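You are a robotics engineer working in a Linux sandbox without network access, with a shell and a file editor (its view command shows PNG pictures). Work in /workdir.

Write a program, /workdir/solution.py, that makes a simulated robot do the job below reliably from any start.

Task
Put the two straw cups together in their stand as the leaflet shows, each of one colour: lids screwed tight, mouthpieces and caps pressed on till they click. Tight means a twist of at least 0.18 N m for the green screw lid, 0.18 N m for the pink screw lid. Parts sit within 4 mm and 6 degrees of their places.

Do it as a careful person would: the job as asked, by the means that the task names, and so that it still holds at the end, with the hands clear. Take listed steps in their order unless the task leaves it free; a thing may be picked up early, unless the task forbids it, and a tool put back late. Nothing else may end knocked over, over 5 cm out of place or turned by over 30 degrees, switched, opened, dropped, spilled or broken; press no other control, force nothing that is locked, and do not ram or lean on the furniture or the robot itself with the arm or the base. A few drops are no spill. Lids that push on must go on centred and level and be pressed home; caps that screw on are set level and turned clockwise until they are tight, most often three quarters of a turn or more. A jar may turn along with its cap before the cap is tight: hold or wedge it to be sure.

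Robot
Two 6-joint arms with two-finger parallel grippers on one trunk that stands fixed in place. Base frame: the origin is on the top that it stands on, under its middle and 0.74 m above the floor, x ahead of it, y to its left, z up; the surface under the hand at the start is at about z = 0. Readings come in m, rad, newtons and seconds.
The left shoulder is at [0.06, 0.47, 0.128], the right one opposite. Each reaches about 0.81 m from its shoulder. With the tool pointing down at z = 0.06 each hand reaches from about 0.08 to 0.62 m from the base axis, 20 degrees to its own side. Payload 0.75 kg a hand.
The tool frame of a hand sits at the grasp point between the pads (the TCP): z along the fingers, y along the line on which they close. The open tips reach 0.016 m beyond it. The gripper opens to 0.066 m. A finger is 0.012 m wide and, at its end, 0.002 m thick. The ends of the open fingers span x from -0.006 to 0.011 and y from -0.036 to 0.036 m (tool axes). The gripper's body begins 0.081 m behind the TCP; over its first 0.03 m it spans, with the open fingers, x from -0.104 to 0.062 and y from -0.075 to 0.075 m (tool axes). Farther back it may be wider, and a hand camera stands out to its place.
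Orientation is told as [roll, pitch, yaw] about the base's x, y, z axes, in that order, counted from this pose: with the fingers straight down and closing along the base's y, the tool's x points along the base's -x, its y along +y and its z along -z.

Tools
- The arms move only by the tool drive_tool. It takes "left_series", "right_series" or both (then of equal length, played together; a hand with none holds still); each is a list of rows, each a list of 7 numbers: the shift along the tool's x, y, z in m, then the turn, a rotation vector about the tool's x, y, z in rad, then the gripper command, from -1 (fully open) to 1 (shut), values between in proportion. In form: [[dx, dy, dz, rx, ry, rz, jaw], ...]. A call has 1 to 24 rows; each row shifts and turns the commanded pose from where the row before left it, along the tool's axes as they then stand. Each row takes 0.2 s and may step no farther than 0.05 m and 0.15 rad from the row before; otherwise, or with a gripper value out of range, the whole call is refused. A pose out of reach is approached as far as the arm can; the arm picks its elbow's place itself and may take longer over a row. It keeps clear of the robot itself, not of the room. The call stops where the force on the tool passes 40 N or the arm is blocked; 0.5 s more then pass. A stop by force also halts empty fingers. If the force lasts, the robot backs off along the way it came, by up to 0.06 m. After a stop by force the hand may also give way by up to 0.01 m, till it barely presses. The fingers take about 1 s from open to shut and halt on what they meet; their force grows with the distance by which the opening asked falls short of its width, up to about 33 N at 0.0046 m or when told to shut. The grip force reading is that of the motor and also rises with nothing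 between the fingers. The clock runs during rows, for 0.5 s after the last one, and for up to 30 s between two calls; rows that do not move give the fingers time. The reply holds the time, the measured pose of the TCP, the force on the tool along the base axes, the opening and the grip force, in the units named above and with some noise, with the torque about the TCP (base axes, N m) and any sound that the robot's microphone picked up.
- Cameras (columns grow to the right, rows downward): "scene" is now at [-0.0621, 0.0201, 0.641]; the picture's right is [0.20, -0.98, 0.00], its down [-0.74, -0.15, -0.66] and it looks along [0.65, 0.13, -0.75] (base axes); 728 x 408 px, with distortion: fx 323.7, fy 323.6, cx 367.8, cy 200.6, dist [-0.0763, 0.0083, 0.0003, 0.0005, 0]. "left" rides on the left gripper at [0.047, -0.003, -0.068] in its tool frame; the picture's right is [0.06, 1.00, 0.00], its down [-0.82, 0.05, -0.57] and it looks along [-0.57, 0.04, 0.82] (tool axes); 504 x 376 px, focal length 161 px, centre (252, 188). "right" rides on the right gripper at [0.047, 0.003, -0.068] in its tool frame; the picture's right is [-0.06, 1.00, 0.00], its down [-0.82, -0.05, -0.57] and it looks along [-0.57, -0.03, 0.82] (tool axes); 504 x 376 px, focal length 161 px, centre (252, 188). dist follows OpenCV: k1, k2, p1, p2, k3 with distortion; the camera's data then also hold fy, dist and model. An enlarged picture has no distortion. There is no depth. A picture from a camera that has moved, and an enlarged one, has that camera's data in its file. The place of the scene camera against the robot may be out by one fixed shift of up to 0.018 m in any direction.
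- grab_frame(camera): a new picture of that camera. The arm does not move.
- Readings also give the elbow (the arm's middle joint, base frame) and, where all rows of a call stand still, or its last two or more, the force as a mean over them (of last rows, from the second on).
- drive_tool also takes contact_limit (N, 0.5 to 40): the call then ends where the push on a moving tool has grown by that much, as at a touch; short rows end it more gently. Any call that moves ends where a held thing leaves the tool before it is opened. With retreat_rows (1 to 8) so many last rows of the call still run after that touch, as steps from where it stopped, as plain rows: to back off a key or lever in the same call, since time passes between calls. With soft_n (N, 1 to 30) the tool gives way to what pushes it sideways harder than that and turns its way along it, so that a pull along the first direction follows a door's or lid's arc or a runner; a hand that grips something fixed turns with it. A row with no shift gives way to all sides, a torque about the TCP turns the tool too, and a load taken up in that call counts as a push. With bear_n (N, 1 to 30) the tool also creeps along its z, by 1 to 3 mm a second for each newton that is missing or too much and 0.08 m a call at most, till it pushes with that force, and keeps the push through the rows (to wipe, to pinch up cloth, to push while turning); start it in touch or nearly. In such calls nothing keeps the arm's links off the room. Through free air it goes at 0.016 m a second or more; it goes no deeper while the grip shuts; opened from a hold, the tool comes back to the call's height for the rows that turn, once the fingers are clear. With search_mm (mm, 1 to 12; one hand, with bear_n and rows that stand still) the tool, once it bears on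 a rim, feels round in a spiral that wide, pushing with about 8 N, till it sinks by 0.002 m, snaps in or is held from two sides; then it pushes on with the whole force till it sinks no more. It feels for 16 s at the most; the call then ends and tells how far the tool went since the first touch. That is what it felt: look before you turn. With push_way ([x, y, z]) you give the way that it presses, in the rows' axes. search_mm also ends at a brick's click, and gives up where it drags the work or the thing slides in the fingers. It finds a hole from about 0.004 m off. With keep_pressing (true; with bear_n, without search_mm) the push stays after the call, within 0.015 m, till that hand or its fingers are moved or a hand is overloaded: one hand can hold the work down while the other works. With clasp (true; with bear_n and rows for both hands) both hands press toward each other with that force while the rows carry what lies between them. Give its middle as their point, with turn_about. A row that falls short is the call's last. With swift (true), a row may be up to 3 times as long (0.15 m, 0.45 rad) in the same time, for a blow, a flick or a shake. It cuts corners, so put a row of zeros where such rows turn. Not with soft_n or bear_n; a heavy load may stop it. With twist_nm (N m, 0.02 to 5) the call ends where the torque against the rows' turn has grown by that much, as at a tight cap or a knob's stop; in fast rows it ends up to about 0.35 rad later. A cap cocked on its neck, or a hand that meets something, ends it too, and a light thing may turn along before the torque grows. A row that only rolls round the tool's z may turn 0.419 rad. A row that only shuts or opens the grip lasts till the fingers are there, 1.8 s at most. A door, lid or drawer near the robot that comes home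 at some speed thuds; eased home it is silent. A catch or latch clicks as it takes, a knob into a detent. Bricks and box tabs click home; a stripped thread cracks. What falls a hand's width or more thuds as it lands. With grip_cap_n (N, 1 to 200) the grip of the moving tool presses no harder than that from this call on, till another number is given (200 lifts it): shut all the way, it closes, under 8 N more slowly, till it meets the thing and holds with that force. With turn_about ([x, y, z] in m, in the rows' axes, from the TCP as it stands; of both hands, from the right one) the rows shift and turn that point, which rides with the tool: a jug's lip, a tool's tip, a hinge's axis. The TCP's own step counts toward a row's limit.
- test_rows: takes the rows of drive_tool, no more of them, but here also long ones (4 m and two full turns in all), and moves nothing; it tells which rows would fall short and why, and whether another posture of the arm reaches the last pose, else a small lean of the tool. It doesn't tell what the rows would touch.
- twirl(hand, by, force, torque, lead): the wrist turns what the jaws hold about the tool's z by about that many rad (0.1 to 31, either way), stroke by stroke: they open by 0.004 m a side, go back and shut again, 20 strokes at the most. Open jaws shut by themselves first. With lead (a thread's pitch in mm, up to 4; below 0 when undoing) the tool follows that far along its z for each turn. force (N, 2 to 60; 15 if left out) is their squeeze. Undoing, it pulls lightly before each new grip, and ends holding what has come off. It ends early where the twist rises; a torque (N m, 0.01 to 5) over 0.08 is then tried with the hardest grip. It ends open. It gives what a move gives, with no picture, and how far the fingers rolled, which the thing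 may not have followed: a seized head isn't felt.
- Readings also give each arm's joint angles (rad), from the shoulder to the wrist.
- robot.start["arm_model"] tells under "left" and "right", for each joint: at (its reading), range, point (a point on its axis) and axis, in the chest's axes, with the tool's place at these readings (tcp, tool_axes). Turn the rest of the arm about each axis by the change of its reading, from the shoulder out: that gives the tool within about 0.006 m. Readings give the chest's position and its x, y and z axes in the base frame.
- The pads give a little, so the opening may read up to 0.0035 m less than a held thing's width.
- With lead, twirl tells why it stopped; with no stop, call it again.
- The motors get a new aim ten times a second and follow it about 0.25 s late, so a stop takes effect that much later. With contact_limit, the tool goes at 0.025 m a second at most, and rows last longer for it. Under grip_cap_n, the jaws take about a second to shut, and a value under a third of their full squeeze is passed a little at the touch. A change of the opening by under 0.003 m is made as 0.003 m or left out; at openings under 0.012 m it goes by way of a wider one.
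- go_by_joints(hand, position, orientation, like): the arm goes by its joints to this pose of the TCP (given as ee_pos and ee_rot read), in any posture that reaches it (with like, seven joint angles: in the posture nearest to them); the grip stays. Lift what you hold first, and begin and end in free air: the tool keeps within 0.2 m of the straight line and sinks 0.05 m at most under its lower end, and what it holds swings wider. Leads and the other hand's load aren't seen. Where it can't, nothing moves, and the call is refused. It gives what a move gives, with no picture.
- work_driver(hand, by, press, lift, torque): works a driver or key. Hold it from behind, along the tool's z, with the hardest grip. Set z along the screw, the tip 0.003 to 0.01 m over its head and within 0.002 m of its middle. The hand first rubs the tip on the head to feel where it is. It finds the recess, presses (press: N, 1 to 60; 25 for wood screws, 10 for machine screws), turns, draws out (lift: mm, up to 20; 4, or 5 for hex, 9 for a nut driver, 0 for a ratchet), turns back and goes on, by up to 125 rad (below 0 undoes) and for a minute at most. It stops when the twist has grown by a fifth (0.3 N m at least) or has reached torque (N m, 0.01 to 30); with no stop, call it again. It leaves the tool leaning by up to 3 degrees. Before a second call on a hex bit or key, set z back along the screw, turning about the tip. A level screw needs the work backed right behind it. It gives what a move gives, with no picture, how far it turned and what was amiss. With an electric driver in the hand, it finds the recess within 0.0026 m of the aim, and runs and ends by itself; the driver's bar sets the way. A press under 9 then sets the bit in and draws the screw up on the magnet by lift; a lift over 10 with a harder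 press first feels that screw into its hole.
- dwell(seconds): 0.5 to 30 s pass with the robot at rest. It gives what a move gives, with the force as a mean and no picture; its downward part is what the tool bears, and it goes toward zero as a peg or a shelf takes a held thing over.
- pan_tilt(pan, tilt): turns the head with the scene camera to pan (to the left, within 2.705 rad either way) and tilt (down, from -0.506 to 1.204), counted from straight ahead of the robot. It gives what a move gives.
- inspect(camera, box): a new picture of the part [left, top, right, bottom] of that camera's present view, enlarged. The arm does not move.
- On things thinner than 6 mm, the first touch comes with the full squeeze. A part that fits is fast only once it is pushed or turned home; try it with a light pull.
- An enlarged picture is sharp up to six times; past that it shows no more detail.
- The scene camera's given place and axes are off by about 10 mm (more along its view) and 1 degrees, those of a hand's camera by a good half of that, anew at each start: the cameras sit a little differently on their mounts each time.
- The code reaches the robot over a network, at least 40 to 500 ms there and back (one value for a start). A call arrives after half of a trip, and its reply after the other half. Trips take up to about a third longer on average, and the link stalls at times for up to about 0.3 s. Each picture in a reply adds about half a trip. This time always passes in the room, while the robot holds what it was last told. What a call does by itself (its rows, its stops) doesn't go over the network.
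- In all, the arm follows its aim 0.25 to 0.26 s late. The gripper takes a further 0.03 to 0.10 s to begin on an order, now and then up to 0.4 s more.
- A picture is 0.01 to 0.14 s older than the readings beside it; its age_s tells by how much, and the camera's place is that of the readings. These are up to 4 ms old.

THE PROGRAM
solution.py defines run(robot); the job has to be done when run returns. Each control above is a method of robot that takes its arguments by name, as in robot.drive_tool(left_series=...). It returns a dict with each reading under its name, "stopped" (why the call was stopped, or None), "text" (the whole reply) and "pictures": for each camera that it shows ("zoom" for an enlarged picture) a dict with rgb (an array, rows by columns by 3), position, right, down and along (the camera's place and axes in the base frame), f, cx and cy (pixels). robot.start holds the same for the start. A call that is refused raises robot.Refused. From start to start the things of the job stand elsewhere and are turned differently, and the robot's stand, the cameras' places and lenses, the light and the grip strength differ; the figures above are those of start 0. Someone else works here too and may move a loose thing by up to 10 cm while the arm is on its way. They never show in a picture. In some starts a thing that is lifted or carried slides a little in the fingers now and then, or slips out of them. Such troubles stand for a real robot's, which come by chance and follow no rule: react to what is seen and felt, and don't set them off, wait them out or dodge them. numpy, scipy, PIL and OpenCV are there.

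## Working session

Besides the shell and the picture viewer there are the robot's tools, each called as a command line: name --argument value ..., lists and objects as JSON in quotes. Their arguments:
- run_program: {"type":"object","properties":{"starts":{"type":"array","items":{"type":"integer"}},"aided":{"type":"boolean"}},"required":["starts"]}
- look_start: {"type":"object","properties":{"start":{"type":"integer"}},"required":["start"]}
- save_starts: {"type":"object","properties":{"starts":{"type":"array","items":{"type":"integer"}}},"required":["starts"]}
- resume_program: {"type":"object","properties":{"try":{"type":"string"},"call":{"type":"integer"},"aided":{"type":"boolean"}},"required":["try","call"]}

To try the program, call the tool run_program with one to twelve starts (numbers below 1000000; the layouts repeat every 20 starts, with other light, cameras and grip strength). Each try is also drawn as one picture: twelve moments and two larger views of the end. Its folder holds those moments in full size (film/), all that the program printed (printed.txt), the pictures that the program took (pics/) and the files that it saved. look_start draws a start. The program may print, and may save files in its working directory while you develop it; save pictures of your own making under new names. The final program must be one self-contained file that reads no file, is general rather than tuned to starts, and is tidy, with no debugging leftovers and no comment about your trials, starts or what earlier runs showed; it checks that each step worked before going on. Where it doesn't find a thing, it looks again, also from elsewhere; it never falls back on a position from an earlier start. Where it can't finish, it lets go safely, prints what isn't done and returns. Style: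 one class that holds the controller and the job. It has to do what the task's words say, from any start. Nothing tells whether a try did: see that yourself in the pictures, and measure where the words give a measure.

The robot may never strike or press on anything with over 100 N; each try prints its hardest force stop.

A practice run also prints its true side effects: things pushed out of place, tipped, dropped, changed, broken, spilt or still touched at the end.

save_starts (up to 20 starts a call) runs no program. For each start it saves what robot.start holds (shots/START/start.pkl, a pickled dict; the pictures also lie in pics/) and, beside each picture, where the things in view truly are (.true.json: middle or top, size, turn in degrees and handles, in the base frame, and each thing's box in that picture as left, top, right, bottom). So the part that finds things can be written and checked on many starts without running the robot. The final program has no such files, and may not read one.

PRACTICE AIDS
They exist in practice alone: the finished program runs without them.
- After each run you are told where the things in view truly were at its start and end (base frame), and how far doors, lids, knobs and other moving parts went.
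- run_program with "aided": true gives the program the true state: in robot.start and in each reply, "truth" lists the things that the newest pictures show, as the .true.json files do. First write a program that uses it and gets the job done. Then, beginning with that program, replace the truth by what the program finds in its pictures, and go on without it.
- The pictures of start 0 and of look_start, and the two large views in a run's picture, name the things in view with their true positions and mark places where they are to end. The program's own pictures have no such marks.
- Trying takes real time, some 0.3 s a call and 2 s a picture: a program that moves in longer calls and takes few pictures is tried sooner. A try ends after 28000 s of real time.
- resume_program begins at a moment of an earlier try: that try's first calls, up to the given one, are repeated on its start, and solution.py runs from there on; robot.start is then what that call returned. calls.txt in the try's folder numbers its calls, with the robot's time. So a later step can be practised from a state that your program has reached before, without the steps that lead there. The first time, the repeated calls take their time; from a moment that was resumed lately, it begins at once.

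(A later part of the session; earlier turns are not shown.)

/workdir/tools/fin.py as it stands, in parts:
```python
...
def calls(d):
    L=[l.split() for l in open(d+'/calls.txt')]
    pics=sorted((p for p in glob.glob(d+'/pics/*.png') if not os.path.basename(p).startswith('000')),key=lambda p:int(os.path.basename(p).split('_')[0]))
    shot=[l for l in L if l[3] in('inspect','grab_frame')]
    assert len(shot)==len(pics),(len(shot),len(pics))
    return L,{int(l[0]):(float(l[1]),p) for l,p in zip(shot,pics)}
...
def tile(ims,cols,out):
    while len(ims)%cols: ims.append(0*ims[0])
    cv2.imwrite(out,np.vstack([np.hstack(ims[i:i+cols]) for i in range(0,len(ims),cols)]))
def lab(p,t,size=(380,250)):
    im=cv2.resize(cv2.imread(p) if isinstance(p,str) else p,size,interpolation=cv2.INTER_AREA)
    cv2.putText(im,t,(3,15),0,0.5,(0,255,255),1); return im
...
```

run_program --starts '[610,611,612,613,614,615,616,617,618,619]'

```text
start 610: the program ran to its end; ended at 1286 s after 913 calls; force stops 0; side effects: none; picture: runs/060_start610/film.png
truly, at the start (base frame, m): green cup middle [0.235, -0.005, 0.055], turned 27.0 degrees; green handle ring middle [0.497, 0.288, 0.024], turned -35.0 degrees; green valve straw middle [0.373, 0.125, 0.027], turned 15.0 degrees; pink cup middle [0.232, -0.246, 0.055], turned 167.0 degrees; pink handle ring middle [0.438, -0.335, 0.039], turned -90.0 degrees; pink valve straw middle [0.203, -0.137, 0.057], turned -26.0 degrees; green screw lid middle [0.105, 0.09, 0.014], turned -69.0 degrees; green mouthpiece middle [0.261, -0.081, 0.017], turned -155.0 degrees; green dust cap middle [0.27, 0.146, 0.031], turned -40.0 degrees; pink screw lid middle [0.275, -0.34, 0.023], turned -90.0 degrees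; pink mouthpiece middle [0.207, -0.355, 0.008], turned 154.0 degrees; pink dust cap middle [0.523, -0.353, 0.022], turned 156.0 degrees; yellow t-shirt middle [0.335, 0.568, 0.032], its own corners (two of the hem, then the upper outer ends) [[0.34, 0.489, 0.001], [0.332, 0.561, 0.001], [0.434, 0.617, 0.001], [0.259, 0.513, 0.001]], the middle of its top edge [0.358, 0.652, 0.005], 21% lying open; white cup stand middle [0.36, -0.05, 0.024], turned -90.0 degrees; straw cup board middle [0.36, -0.05, 0.044], turned -90.0 degrees
truly, at the end (base frame, m): green cup middle [0.36, 0.019, 0.065], turned 43.0 degrees; green handle ring middle [0.359, 0.019, 0.074], turned -90.0 degrees; pink cup middle [0.359, -0.119, 0.065], turned 168.0 degrees; pink handle ring middle [0.359, -0.119, 0.074], turned -90.0 degrees; green screw lid middle [0.36, 0.019, 0.111], turned 136.0 degrees; green dust cap middle [0.36, 0.019, 0.145], turned 78.0 degrees; pink screw lid middle [0.359, -0.119, 0.111], turned 105.0 degrees; pink dust cap middle [0.359, -0.119, 0.145], turned -80.0 degrees; yellow t-shirt middle [0.335, 0.568, 0.032], its own corners (two of the hem, then the upper outer ends) [[0.34, 0.489, 0.001], [0.332, 0.561, 0.001], [0.434, 0.617, 0.001], [0.259, 0.513, 0.001]], the middle of its top edge [0.358, 0.652, 0.005], 21% lying open

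start 611: the program ran to its end; ended at 1234 s after 978 calls; force stops 1, the hardest at 40 N; side effects: none; picture: runs/060_start611/film.png
truly, at the start (base frame, m): green cup middle [0.26, 0.138, 0.055], turned -4.0 degrees; green handle ring middle [0.532, 0.299, 0.024], turned -80.0 degrees; green valve straw middle [0.198, 0.012, 0.057], turned -4.0 degrees; pink cup middle [0.103, -0.045, 0.046], turned 116.0 degrees; pink handle ring middle [0.438, -0.285, 0.039], turned -90.0 degrees; pink valve straw middle [0.452, -0.053, 0.027], turned 43.0 degrees; green screw lid middle [0.381, 0.336, 0.023], turned -78.0 degrees; green mouthpiece middle [0.181, 0.189, 0.008], turned -66.0 degrees; green dust cap middle [0.456, 0.118, 0.031], turned 37.0 degrees; pink screw lid middle [0.275, -0.29, 0.023], turned -90.0 degrees; pink mouthpiece middle [0.19, 0.258, 0.008], turned 0.0 degrees; pink dust cap middle [0.191, -0.257, 0.022], turned -31.0 degrees; white cup stand middle [0.36, 0.0, 0.024], turned -90.0 degrees; straw cup board middle [0.36, 0.0, 0.044], turned -90.0 degrees; straw cup leaflet middle [0.641, -0.006, 0.133], turned -89.0 degrees
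truly, at the end (base frame, m): green cup middle [0.359, 0.069, 0.065], turned 0.0 degrees; green handle ring middle [0.361, 0.069, 0.074], turned -90.0 degrees; pink cup middle [0.358, -0.069, 0.065], turned 87.0 degrees; pink handle ring middle [0.358, -0.069, 0.074], turned -87.0 degrees; green screw lid middle [0.359, 0.069, 0.111], turned 72.0 degrees; green dust cap middle [0.359, 0.069, 0.145], turned -64.0 degrees; pink screw lid middle [0.358, -0.069, 0.111], turned 95.0 degrees; pink dust cap middle [0.358, -0.069, 0.145], turned -94.0 degrees; yellow t-shirt middle [0.336, 0.618, 0.032], its own corners (two of the hem, then the upper outer ends) [[0.34, 0.539, 0.001], [0.332, 0.611, 0.001], [0.434, 0.667, 0.001], [0.259, 0.563, 0.001]], the middle of its top edge [0.359, 0.702, 0.005], 21% lying open
Setback: the pink screw lid has slipped out.

start 612: the program ran to its end; ended at 1046 s after 919 calls; force stops 0; side effects: none; picture: runs/060_start612/film.png
truly, at the start (base frame, m): green cup middle [0.351, 0.23, 0.055], turned 63.0 degrees; green handle ring middle [0.495, 0.425, 0.016], turned -6.0 degrees; green valve straw middle [0.196, 0.304, 0.057], turned 53.0 degrees; pink cup middle [0.464, 0.094, 0.055], turned 93.0 degrees; pink handle ring middle [0.438, -0.235, 0.039], turned -90.0 degrees; pink valve straw middle [0.37, -0.116, 0.027], turned 29.0 degrees; green screw lid middle [0.306, 0.329, 0.023], turned -45.0 degrees; green mouthpiece middle [0.188, 0.119, 0.008], turned 10.0 degrees; green dust cap middle [0.263, 0.062, 0.031], turned 13.0 degrees; pink screw lid middle [0.275, -0.24, 0.023], turned -90.0 degrees; pink mouthpiece middle [0.185, 0.193, 0.008], turned -28.0 degrees; pink dust cap middle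 [0.523, -0.244, 0.022], turned -12.0 degrees; white cup stand middle [0.36, 0.05, 0.024], turned -90.0 degrees; straw cup board middle [0.36, 0.05, 0.044], turned -90.0 degrees; straw cup leaflet middle [0.641, 0.063, 0.133], turned -91.0 degrees; yellow t-shirt middle [0.335, 0.668, 0.032], its own corners (two of the hem, then the upper outer ends) [[0.34, 0.589, 0.001], [0.332, 0.661, 0.001], [0.434, 0.717, 0.001], [0.259, 0.613, 0.001]], the middle of its top edge [0.358, 0.752, 0.005], 21% lying open
truly, at the end (base frame, m): green cup middle [0.359, 0.118, 0.065], turned 53.0 degrees; green handle ring middle [0.358, 0.118, 0.074], turned -90.0 degrees; pink cup middle [0.359, -0.018, 0.065], turned 80.0 degrees; pink handle ring middle [0.358, -0.018, 0.074], turned -89.0 degrees; green screw lid middle [0.359, 0.118, 0.111], turned 116.0 degrees; green dust cap middle [0.359, 0.118, 0.145], turned 28.0 degrees; pink screw lid middle [0.359, -0.018, 0.111], turned 86.0 degrees; pink dust cap middle [0.359, -0.018, 0.145], turned -86.0 degrees; yellow t-shirt middle [0.335, 0.668, 0.032], its own corners (two of the hem, then the upper outer ends) [[0.34, 0.589, 0.001], [0.332, 0.661, 0.001], [0.434, 0.717, 0.001], [0.259, 0.613, 0.001]], the middle of its top edge [0.358, 0.752, 0.005], 21% lying open
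Setback: the pink cup is gone.

start 613: the program ran to its end; ended at 1519 s after 924 calls; force stops 0; side effects: none; picture: runs/060_start613/film.png
truly, at the start (base frame, m): green cup middle [0.078, 0.113, 0.046], turned 124.0 degrees; green handle ring middle [0.349, 0.317, 0.022], turned -125.0 degrees; green valve straw middle [0.164, 0.013, 0.057], turned -90.0 degrees; pink cup middle [0.283, -0.446, 0.046], turned -78.0 degrees; pink handle ring middle [0.388, -0.335, 0.039], turned -90.0 degrees; pink valve straw middle [0.44, -0.085, 0.027], turned -93.0 degrees; green screw lid middle [0.316, 0.189, 0.023], turned 103.0 degrees; green mouthpiece middle [0.433, 0.244, 0.017], turned 167.0 degrees; green dust cap middle [0.143, -0.106, 0.022], turned 180.0 degrees; pink screw lid middle [0.225, -0.34, 0.023], turned -90.0 degrees; pink mouthpiece middle [0.201, 0.172, 0.017], turned 74.0 degrees; pink dust cap middle [0.309, -0.335, 0.031], turned 3.0 degrees; white cup stand middle [0.31, -0.05, 0.024], turned -90.0 degrees; straw cup board middle [0.31, -0.05, 0.044], turned -90.0 degrees; straw cup leaflet middle [0.588, -0.066, 0.133], turned -89.0 degrees
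truly, at the end (base frame, m): green cup middle [0.311, 0.02, 0.065], turned 152.0 degrees; green handle ring middle [0.312, 0.019, 0.074], turned -91.0 degrees; pink cup middle [0.31, -0.119, 0.065], turned -29.0 degrees; pink handle ring middle [0.312, -0.119, 0.074], turned -90.0 degrees; green screw lid middle [0.311, 0.02, 0.111], turned 5.0 degrees; green dust cap middle [0.311, 0.02, 0.145], turned -76.0 degrees; pink screw lid middle [0.31, -0.119, 0.111], turned 103.0 degrees; pink mouthpiece middle [0.311, -0.119, 0.146], turned 46.0 degrees; pink dust cap middle [0.31, -0.119, 0.145], turned -31.0 degrees; yellow t-shirt middle [0.286, 0.568, 0.032], its own corners (two of the hem, then the upper outer ends) [[0.29, 0.489, 0.001], [0.282, 0.561, 0.001], [0.384, 0.617, 0.001], [0.209, 0.513, 0.001]], the middle of its top edge [0.309, 0.652, 0.005], 21% lying open

start 614: the program ran to its end; ended at 1263 s after 903 calls; force stops 0; side effects: none; picture: runs/060_start614/film.png
truly, at the start (base frame, m): green cup middle [0.482, 0.229, 0.055], turned -19.0 degrees; green handle ring middle [0.443, 0.38, 0.019], turned -57.0 degrees; green valve straw middle [0.221, 0.007, 0.021], turned 89.0 degrees; pink cup middle [0.329, -0.202, 0.055], turned 66.0 degrees; pink handle ring middle [0.438, -0.285, 0.039], turned -90.0 degrees; pink valve straw middle [0.219, -0.045, 0.024], turned 84.0 degrees; green screw lid middle [0.124, 0.271, 0.014], turned 159.0 degrees; green mouthpiece middle [0.257, 0.125, 0.017], turned 5.0 degrees; green dust cap middle [0.179, 0.157, 0.022], turned -8.0 degrees; pink screw lid middle [0.275, -0.29, 0.023], turned -90.0 degrees; pink mouthpiece middle [0.282, -0.042, 0.017], turned -163.0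 degrees; pink dust cap middle [0.19, -0.327, 0.022], turned -102.0 degrees; white cup stand middle [0.36, 0.0, 0.024], turned -90.0 degrees; straw cup board middle [0.36, 0.0, 0.044], turned -90.0 degrees; straw cup leaflet middle [0.635, 0.0, 0.133], turned -90.0 degrees
truly, at the end (base frame, m): green cup middle [0.359, 0.071, 0.065], turned -41.0 degrees; green handle ring middle [0.359, 0.07, 0.074], turned -91.0 degrees; pink cup middle [0.36, -0.066, 0.065], turned 72.0 degrees; pink handle ring middle [0.36, -0.067, 0.074], turned -90.0 degrees; green screw lid middle [0.359, 0.071, 0.111], turned -10.0 degrees; green dust cap middle [0.359, 0.071, 0.145], turned 31.0 degrees; pink screw lid middle [0.36, -0.066, 0.111], turned 119.0 degrees; pink dust cap middle [0.36, -0.066, 0.145], turned -44.0 degrees; yellow t-shirt middle [0.336, 0.618, 0.032], its own corners (two of the hem, then the upper outer ends) [[0.34, 0.539, 0.001], [0.332, 0.611, 0.001], [0.434, 0.667, 0.001], [0.259, 0.563, 0.001]], the middle of its top edge [0.359, 0.702, 0.005], 21% lying open

start 615: the program ran to its end; ended at 1035 s after 866 calls; force stops 0; side effects: none; picture: runs/060_start615/film.png
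truly, at the start (base frame, m): green cup middle [0.203, 0.204, 0.055], turned 87.0 degrees; green handle ring middle [0.318, 0.435, 0.019], turned 128.0 degrees; green valve straw middle [0.447, 0.136, 0.024], turned -126.0 degrees; pink cup middle [0.21, -0.086, 0.055], turned 83.0 degrees; pink handle ring middle [0.388, -0.235, 0.039], turned -90.0 degrees; pink valve straw middle [0.445, 0.046, 0.024], turned -57.0 degrees; green screw lid middle [0.125, 0.182, 0.014], turned -179.0 degrees; green mouthpiece middle [0.329, -0.143, 0.017], turned 14.0 degrees; green dust cap middle [0.474, 0.306, 0.022], turned -70.0 degrees; pink screw lid middle [0.225, -0.24, 0.023], turned -90.0 degrees; pink mouthpiece middle [0.33, -0.302, 0.017], turned 167.0 degrees; pink dust cap middle [0.139, -0.188, 0.022], turned -83.0 degrees; white cup stand middle [0.31, 0.05, 0.024], turned -90.0 degrees; straw cup board middle [0.31, 0.05, 0.044], turned -90.0 degrees; straw cup leaflet middle [0.585, 0.05, 0.133], turned -90.0 degrees
truly, at the end (base frame, m): green cup middle [0.308, 0.118, 0.065], turned 95.0 degrees; green handle ring middle [0.308, 0.118, 0.074], turned 90.0 degrees; pink cup middle [0.308, -0.018, 0.065], turned 75.0 degrees; pink handle ring middle [0.308, -0.018, 0.074], turned -90.0 degrees; green screw lid middle [0.308, 0.118, 0.111], turned 18.0 degrees; green dust cap middle [0.308, 0.118, 0.145], turned 95.0 degrees; pink screw lid middle [0.308, -0.018, 0.111], turned 75.0 degrees; pink dust cap middle [0.308, -0.018, 0.145], turned -102.0 degrees; yellow t-shirt middle [0.285, 0.668, 0.032], its own corners (two of the hem, then the upper outer ends) [[0.29, 0.589, 0.001], [0.282, 0.661, 0.001], [0.384, 0.717, 0.001], [0.209, 0.613, 0.001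]], the middle of its top edge [0.308, 0.752, 0.005], 21% lying open

start 616: the program ran to its end; ended at 1152 s after 882 calls; force stops 0; side effects: none; picture: runs/060_start616/film.png
truly, at the start (base frame, m): green cup middle [0.25, 0.222, 0.055], turned -49.0 degrees; green handle ring middle [0.326, 0.423, 0.028], turned -70.0 degrees; green valve straw middle [0.463, 0.196, 0.018], turned -32.0 degrees; pink cup middle [0.536, -0.215, 0.046], turned 14.0 degrees; pink handle ring middle [0.388, -0.235, 0.039], turned -90.0 degrees; pink valve straw middle [0.192, -0.329, 0.057], turned -161.0 degrees; green screw lid middle [0.116, 0.288, 0.014], turned -105.0 degrees; green mouthpiece middle [0.451, 0.126, 0.012], turned -46.0 degrees; green dust cap middle [0.468, 0.384, 0.025], turned 30.0 degrees; pink screw lid middle [0.225, -0.24, 0.023], turned -90.0 degrees; pink mouthpiece middle [0.161, 0.046, 0.011], turned 146.0 degrees; pink dust cap middle [0.233, 0.069, 0.031], turned 6.0 degrees; white cup stand middle [0.31, 0.05, 0.024], turned -90.0 degrees; straw cup board middle [0.31, 0.05, 0.044], turned -90.0 degrees; straw cup leaflet middle [0.585, 0.05, 0.133], turned -90.0 degrees
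truly, at the end (base frame, m): green cup middle [0.309, 0.118, 0.065], turned -45.0 degrees; green handle ring middle [0.309, 0.118, 0.074], turned -90.0 degrees; pink cup middle [0.309, -0.019, 0.065], turned 66.0 degrees; pink handle ring middle [0.31, -0.019, 0.074], turned -90.0 degrees; green screw lid middle [0.309, 0.118, 0.111], turned 91.0 degrees; green dust cap middle [0.309, 0.118, 0.145], turned 43.0 degrees; pink screw lid middle [0.309, -0.019, 0.111], turned -10.0 degrees; pink dust cap middle [0.309, -0.019, 0.145], turned -112.0 degrees; yellow t-shirt middle [0.285, 0.668, 0.032], its own corners (two of the hem, then the upper outer ends) [[0.29, 0.589, 0.001], [0.282, 0.661, 0.001], [0.384, 0.717, 0.001], [0.209, 0.613, 0.001]], the middle of its top edge [0.308, 0.752, 0.005], 21% lying open

start 617: the program ran to its end; ended at 1073 s after 938 calls; force stops 0; side effects: none; picture: runs/060_start617/film.png
truly, at the start (base frame, m): green cup middle [0.298, 0.218, 0.055], turned -116.0 degrees; green handle ring middle [0.367, 0.437, 0.019], turned 36.0 degrees; green valve straw middle [0.459, 0.165, 0.018], turned -16.0 degrees; pink cup middle [0.193, -0.089, 0.055], turned -110.0 degrees; pink handle ring middle [0.388, -0.235, 0.039], turned -90.0 degrees; pink valve straw middle [0.41, 0.018, 0.027], turned -48.0 degrees; green screw lid middle [0.075, 0.234, 0.014], turned -8.0 degrees; green mouthpiece middle [0.301, -0.135, 0.017], turned -11.0 degrees; green dust cap middle [0.131, 0.32, 0.022], turned 170.0 degrees; pink screw lid middle [0.225, -0.24, 0.023], turned -90.0 degrees; pink mouthpiece middle [0.263, 0.29, 0.017], turned -65.0 degrees; pink dust cap middle [0.146, -0.286, 0.022], turned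 -9.0 degrees; white cup stand middle [0.31, 0.05, 0.024], turned -90.0 degrees; straw cup board middle [0.31, 0.05, 0.044], turned -90.0 degrees; straw cup leaflet middle [0.594, 0.031, 0.133], turned -90.0 degrees
truly, at the end (base frame, m): green cup middle [0.308, 0.119, 0.065], turned -129.0 degrees; green handle ring middle [0.308, 0.119, 0.074], turned -91.0 degrees; pink cup middle [0.308, -0.018, 0.065], turned -135.0 degrees; pink handle ring middle [0.309, -0.017, 0.074], turned -90.0 degrees; green screw lid middle [0.308, 0.119, 0.111], turned -169.0 degrees; green dust cap middle [0.308, 0.119, 0.145], turned -176.0 degrees; pink screw lid middle [0.308, -0.018, 0.111], turned 73.0 degrees; pink dust cap middle [0.308, -0.018, 0.145], turned -87.0 degrees; yellow t-shirt middle [0.285, 0.668, 0.032], its own corners (two of the hem, then the upper outer ends) [[0.29, 0.589, 0.001], [0.282, 0.661, 0.001], [0.384, 0.717, 0.001], [0.209, 0.613, 0.001]], the middle of its top edge [0.308, 0.752, 0.005], 21% lying open
Setback: the green cup has slipped out.

start 618: the program ran to its end; ended at 1221 s after 956 calls; force stops 0; side effects: none; picture: runs/060_start618/film.png
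truly, at the start (base frame, m): green cup middle [0.278, 0.218, 0.055], turned -102.0 degrees; green handle ring middle [0.509, 0.381, 0.024], turned -72.0 degrees; green valve straw middle [0.509, 0.231, 0.021], turned -90.0 degrees; pink cup middle [0.092, -0.042, 0.046], turned -89.0 degrees; pink handle ring middle [0.438, -0.235, 0.039], turned -90.0 degrees; pink valve straw middle [0.383, -0.127, 0.027], turned 123.0 degrees; green screw lid middle [0.233, 0.325, 0.023], turned 154.0 degrees; green mouthpiece middle [0.182, -0.084, 0.008], turned 99.0 degrees; green dust cap middle [0.24, 0.131, 0.031], turned -76.0 degrees; pink screw lid middle [0.275, -0.24, 0.023], turned -90.0 degrees; pink mouthpiece middle [0.205, -0.044, 0.008], turned -69.0 degrees; pink dust cap middle [0.175, -0.246, 0.022], turned 141.0 degrees; white cup stand middle [0.36, 0.05, 0.024], turned -90.0 degrees; straw cup board middle [0.36, 0.05, 0.044], turned -90.0 degrees; straw cup leaflet middle [0.639, 0.068, 0.133], turned -91.0 degrees; yellow t-shirt middle [0.335, 0.668, 0.032], its own corners (two of the hem, then the upper outer ends) [[0.34, 0.589, 0.001], [0.332, 0.661, 0.001], [0.434, 0.717, 0.001], [0.259, 0.613, 0.001]], the middle of its top edge [0.358, 0.752, 0.005], 21% lying open
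truly, at the end (base frame, m): green cup middle [0.359, 0.118, 0.065], turned -96.0 degrees; green handle ring middle [0.359, 0.118, 0.074], turned -90.0 degrees; pink cup middle [0.359, -0.019, 0.065], turned -116.0 degrees; pink handle ring middle [0.36, -0.019, 0.074], turned -90.0 degrees; green screw lid middle [0.359, 0.118, 0.111], turned -47.0 degrees; green dust cap middle [0.359, 0.118, 0.145], turned 87.0 degrees; pink screw lid middle [0.359, -0.019, 0.111], turned 75.0 degrees; pink dust cap middle [0.359, -0.019, 0.145], turned -85.0 degrees; yellow t-shirt middle [0.335, 0.668, 0.032], its own corners (two of the hem, then the upper outer ends) [[0.34, 0.589, 0.001], [0.332, 0.661, 0.001], [0.434, 0.717, 0.001], [0.259, 0.613, 0.001]], the middle of its top edge [0.358, 0.752, 0.005], 21% lying open

start 619: the program ran to its end; ended at 1076 s after 909 calls; force stops 0; side effects: none; picture: runs/060_start619/film.png
truly, at the start (base frame, m): green cup middle [0.088, 0.261, 0.029], turned 94.0 degrees; green handle ring middle [0.388, 0.335, 0.039], turned -90.0 degrees; green valve straw middle [0.409, 0.1, 0.027], turned 130.0 degrees; pink cup middle [0.314, -0.123, 0.055], turned -110.0 degrees; pink handle ring middle [0.388, -0.235, 0.039], turned -90.0 degrees; pink valve straw middle [0.168, -0.017, 0.057], turned -159.0 degrees; green screw lid middle [0.253, 0.217, 0.023], turned 18.0 degrees; green mouthpiece middle [0.182, 0.171, 0.017], turned -135.0 degrees; green dust cap middle [0.287, 0.342, 0.031], turned 174.0 degrees; pink screw lid middle [0.225, -0.24, 0.023], turned -90.0 degrees; pink mouthpiece middle [0.438, -0.05, 0.017], turned -113.0 degrees; pink dust cap middle [0.43, 0.017, 0.031], turned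 138.0 degrees; white cup stand middle [0.31, 0.05, 0.024], turned -90.0 degrees; straw cup board middle [0.31, 0.05, 0.044], turned -90.0 degrees; straw cup leaflet middle [0.585, 0.05, 0.133], turned -90.0 degrees
truly, at the end (base frame, m): green cup middle [0.308, 0.119, 0.065], turned -144.0 degrees; green handle ring middle [0.308, 0.119, 0.074], turned -91.0 degrees; pink cup middle [0.308, -0.018, 0.065], turned -103.0 degrees; pink handle ring middle [0.309, -0.018, 0.074], turned -90.0 degrees; green screw lid middle [0.308, 0.119, 0.111], turned 167.0 degrees; green dust cap middle [0.308, 0.119, 0.145], turned 64.0 degrees; pink screw lid middle [0.308, -0.018, 0.111], turned -13.0 degrees; pink mouthpiece middle [0.309, -0.019, 0.146], turned -177.0 degrees; pink dust cap middle [0.308, -0.018, 0.145], turned 42.0 degrees; yellow t-shirt middle [0.285, 0.668, 0.032], its own corners (two of the hem, then the upper outer ends) [[0.29, 0.589, 0.001], [0.282, 0.661, 0.001], [0.384, 0.717, 0.001], [0.209, 0.613, 0.001]], the middle of its top edge [0.308, 0.752, 0.005], 21% lying open
```

```bash
cd /workdir; cd tools; rm -f /tmp/b.jpg; python3 fin.py precap '060_*' /tmp/b.jpg; python3 fin.py surveys '060_*'
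```

```text
060_start610 15 [(266, 290)] [ 47  51  55  59  49  24  46  43 115 112  79  79  81  65]
060_start611 16 [(482, 498), (787, 822)] [ 46  51  50  55  53  45  45 132  16 127  75  87  35  80  73]
060_start612 15 [(103, 111)] [ 47  51   8  69  58  53  42  43 124 117  75  76  67  81]
060_start613 15 [] [ 46  58  51  54  54  40  43 120 119  36  77  85  67  66]
060_start614 14 [] [ 45  58  54  50  57  48  45 115 112  83  73  79  76]
060_start615 14 [] [ 44  50  59  50  51  41  42 112 120  87  68  67  67]
060_start616 14 [] [ 45  50  56  50  50  43  40 124 127  69  79  66  75]
060_start617 15 [(51, 67)] [ 46  16  51  56  51  53  48  42 128 128  77  88  73  73]
060_start618 15 [(313, 347)] [ 46  51  59  52  50  50  34  45 117 122  77  87  69  89]
060_start619 14 [] [ 45  60  58  50  51  49  41 123 112  81  80  73  78]
```

View /tmp/b.jpg

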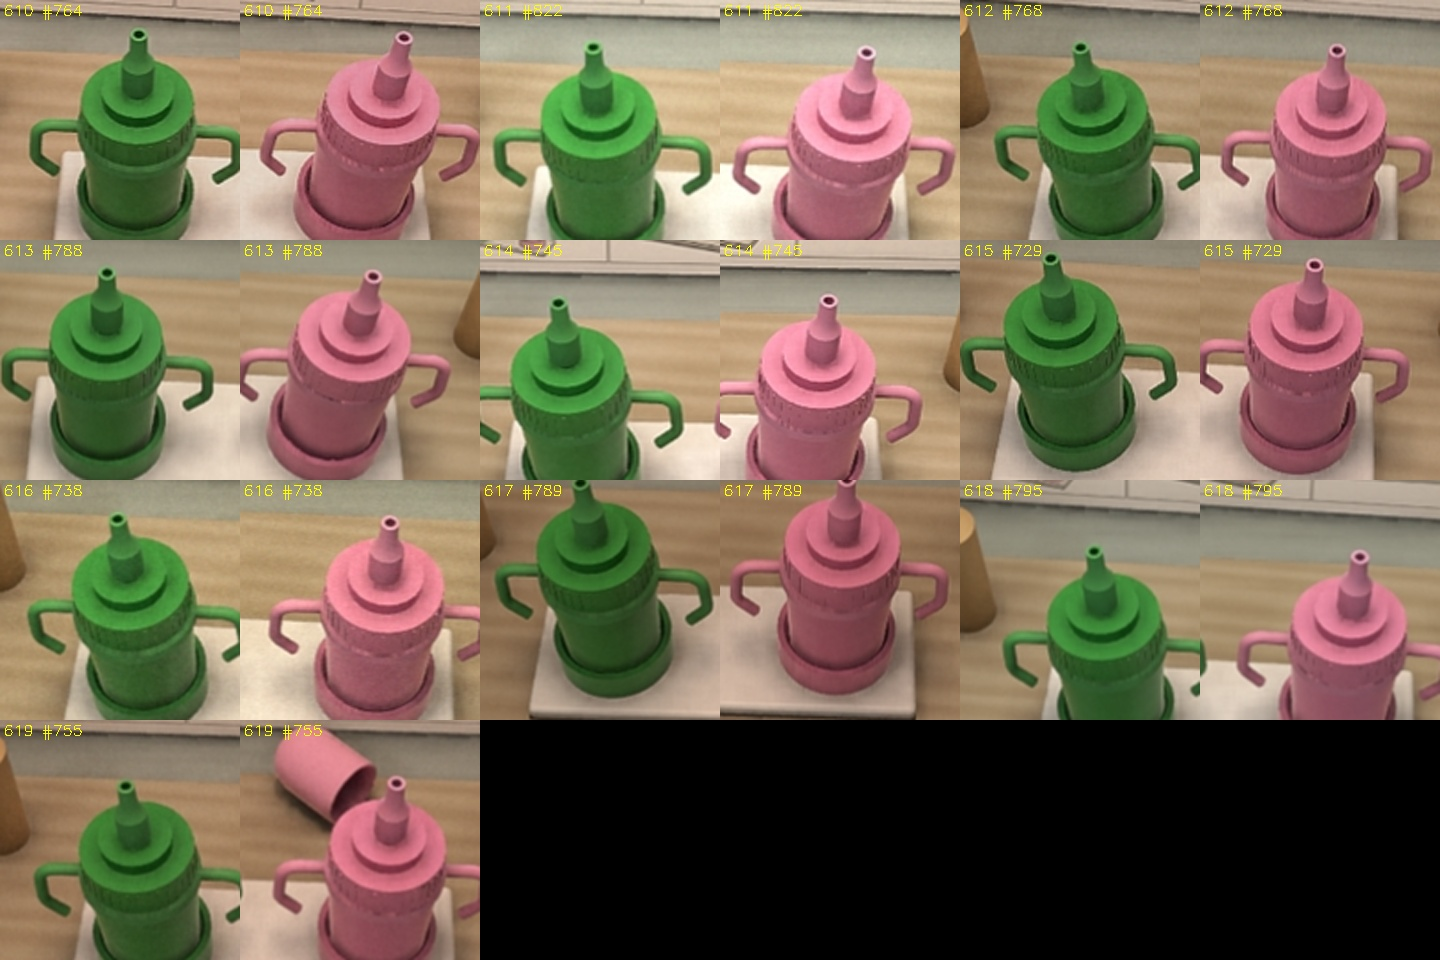

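```bash
cd /workdir/tools; grep -v " s [a-z_]*$" ../runs/060_start611/calls.txt | head; python3 - <<'E'
from fin import *
ims=[]
for run,a,b in (('060_start611',486,505),('060_start612',103,118),('060_start617',55,74)):
    L,P=calls('/workdir/runs/'+run)
    print(run,' '.join(l[0]+l[3][0] for l in L[a-1:b]))
    x=[lab(p,f'{run[-3:]} #{n} {t:.0f}s',(300,190)) for n,(t,p) in P.items() if a<=n<=b]
    while len(x)%4: x.append(0*x[0])
    ims+=x
tile(ims,4,'/tmp/c.jpg')
E
```

```text
060_start611 486d 487i 488g 489d 490d 491d 492d 493d 494i 495i 496d 497d 498i 499i 500i 501i 502d 503i 504g 505d
060_start612 103i 104i 105i 106i 107d 108i 109g 110d 111i 112i 113i 114i 115d 116i 117g 118d
060_start617 55d 56i 57g 58d 59d 60d 61d 62d 63d 64d 65d 66d 67i 68i 69i 70i 71d 72i 73g 74d
```

View /tmp/c.jpg

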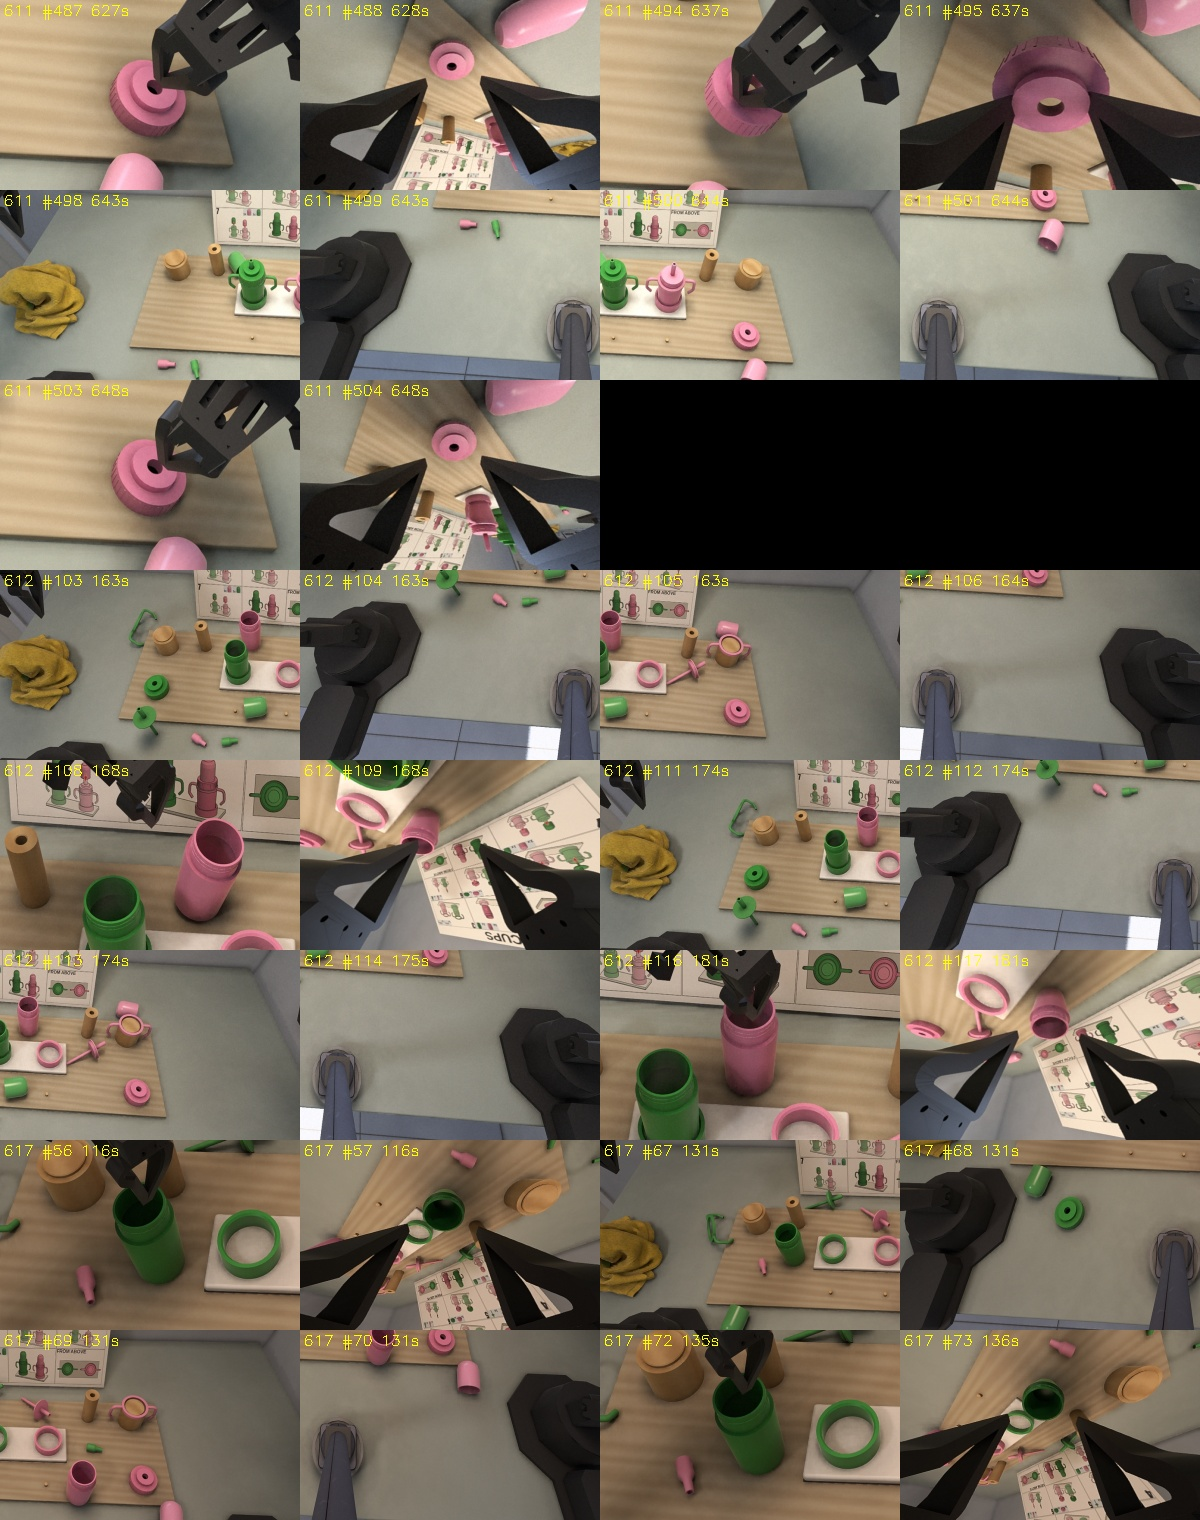

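```bash
cd /workdir; cmp solution.py final_v4.py && echo same
```

```text
same
```

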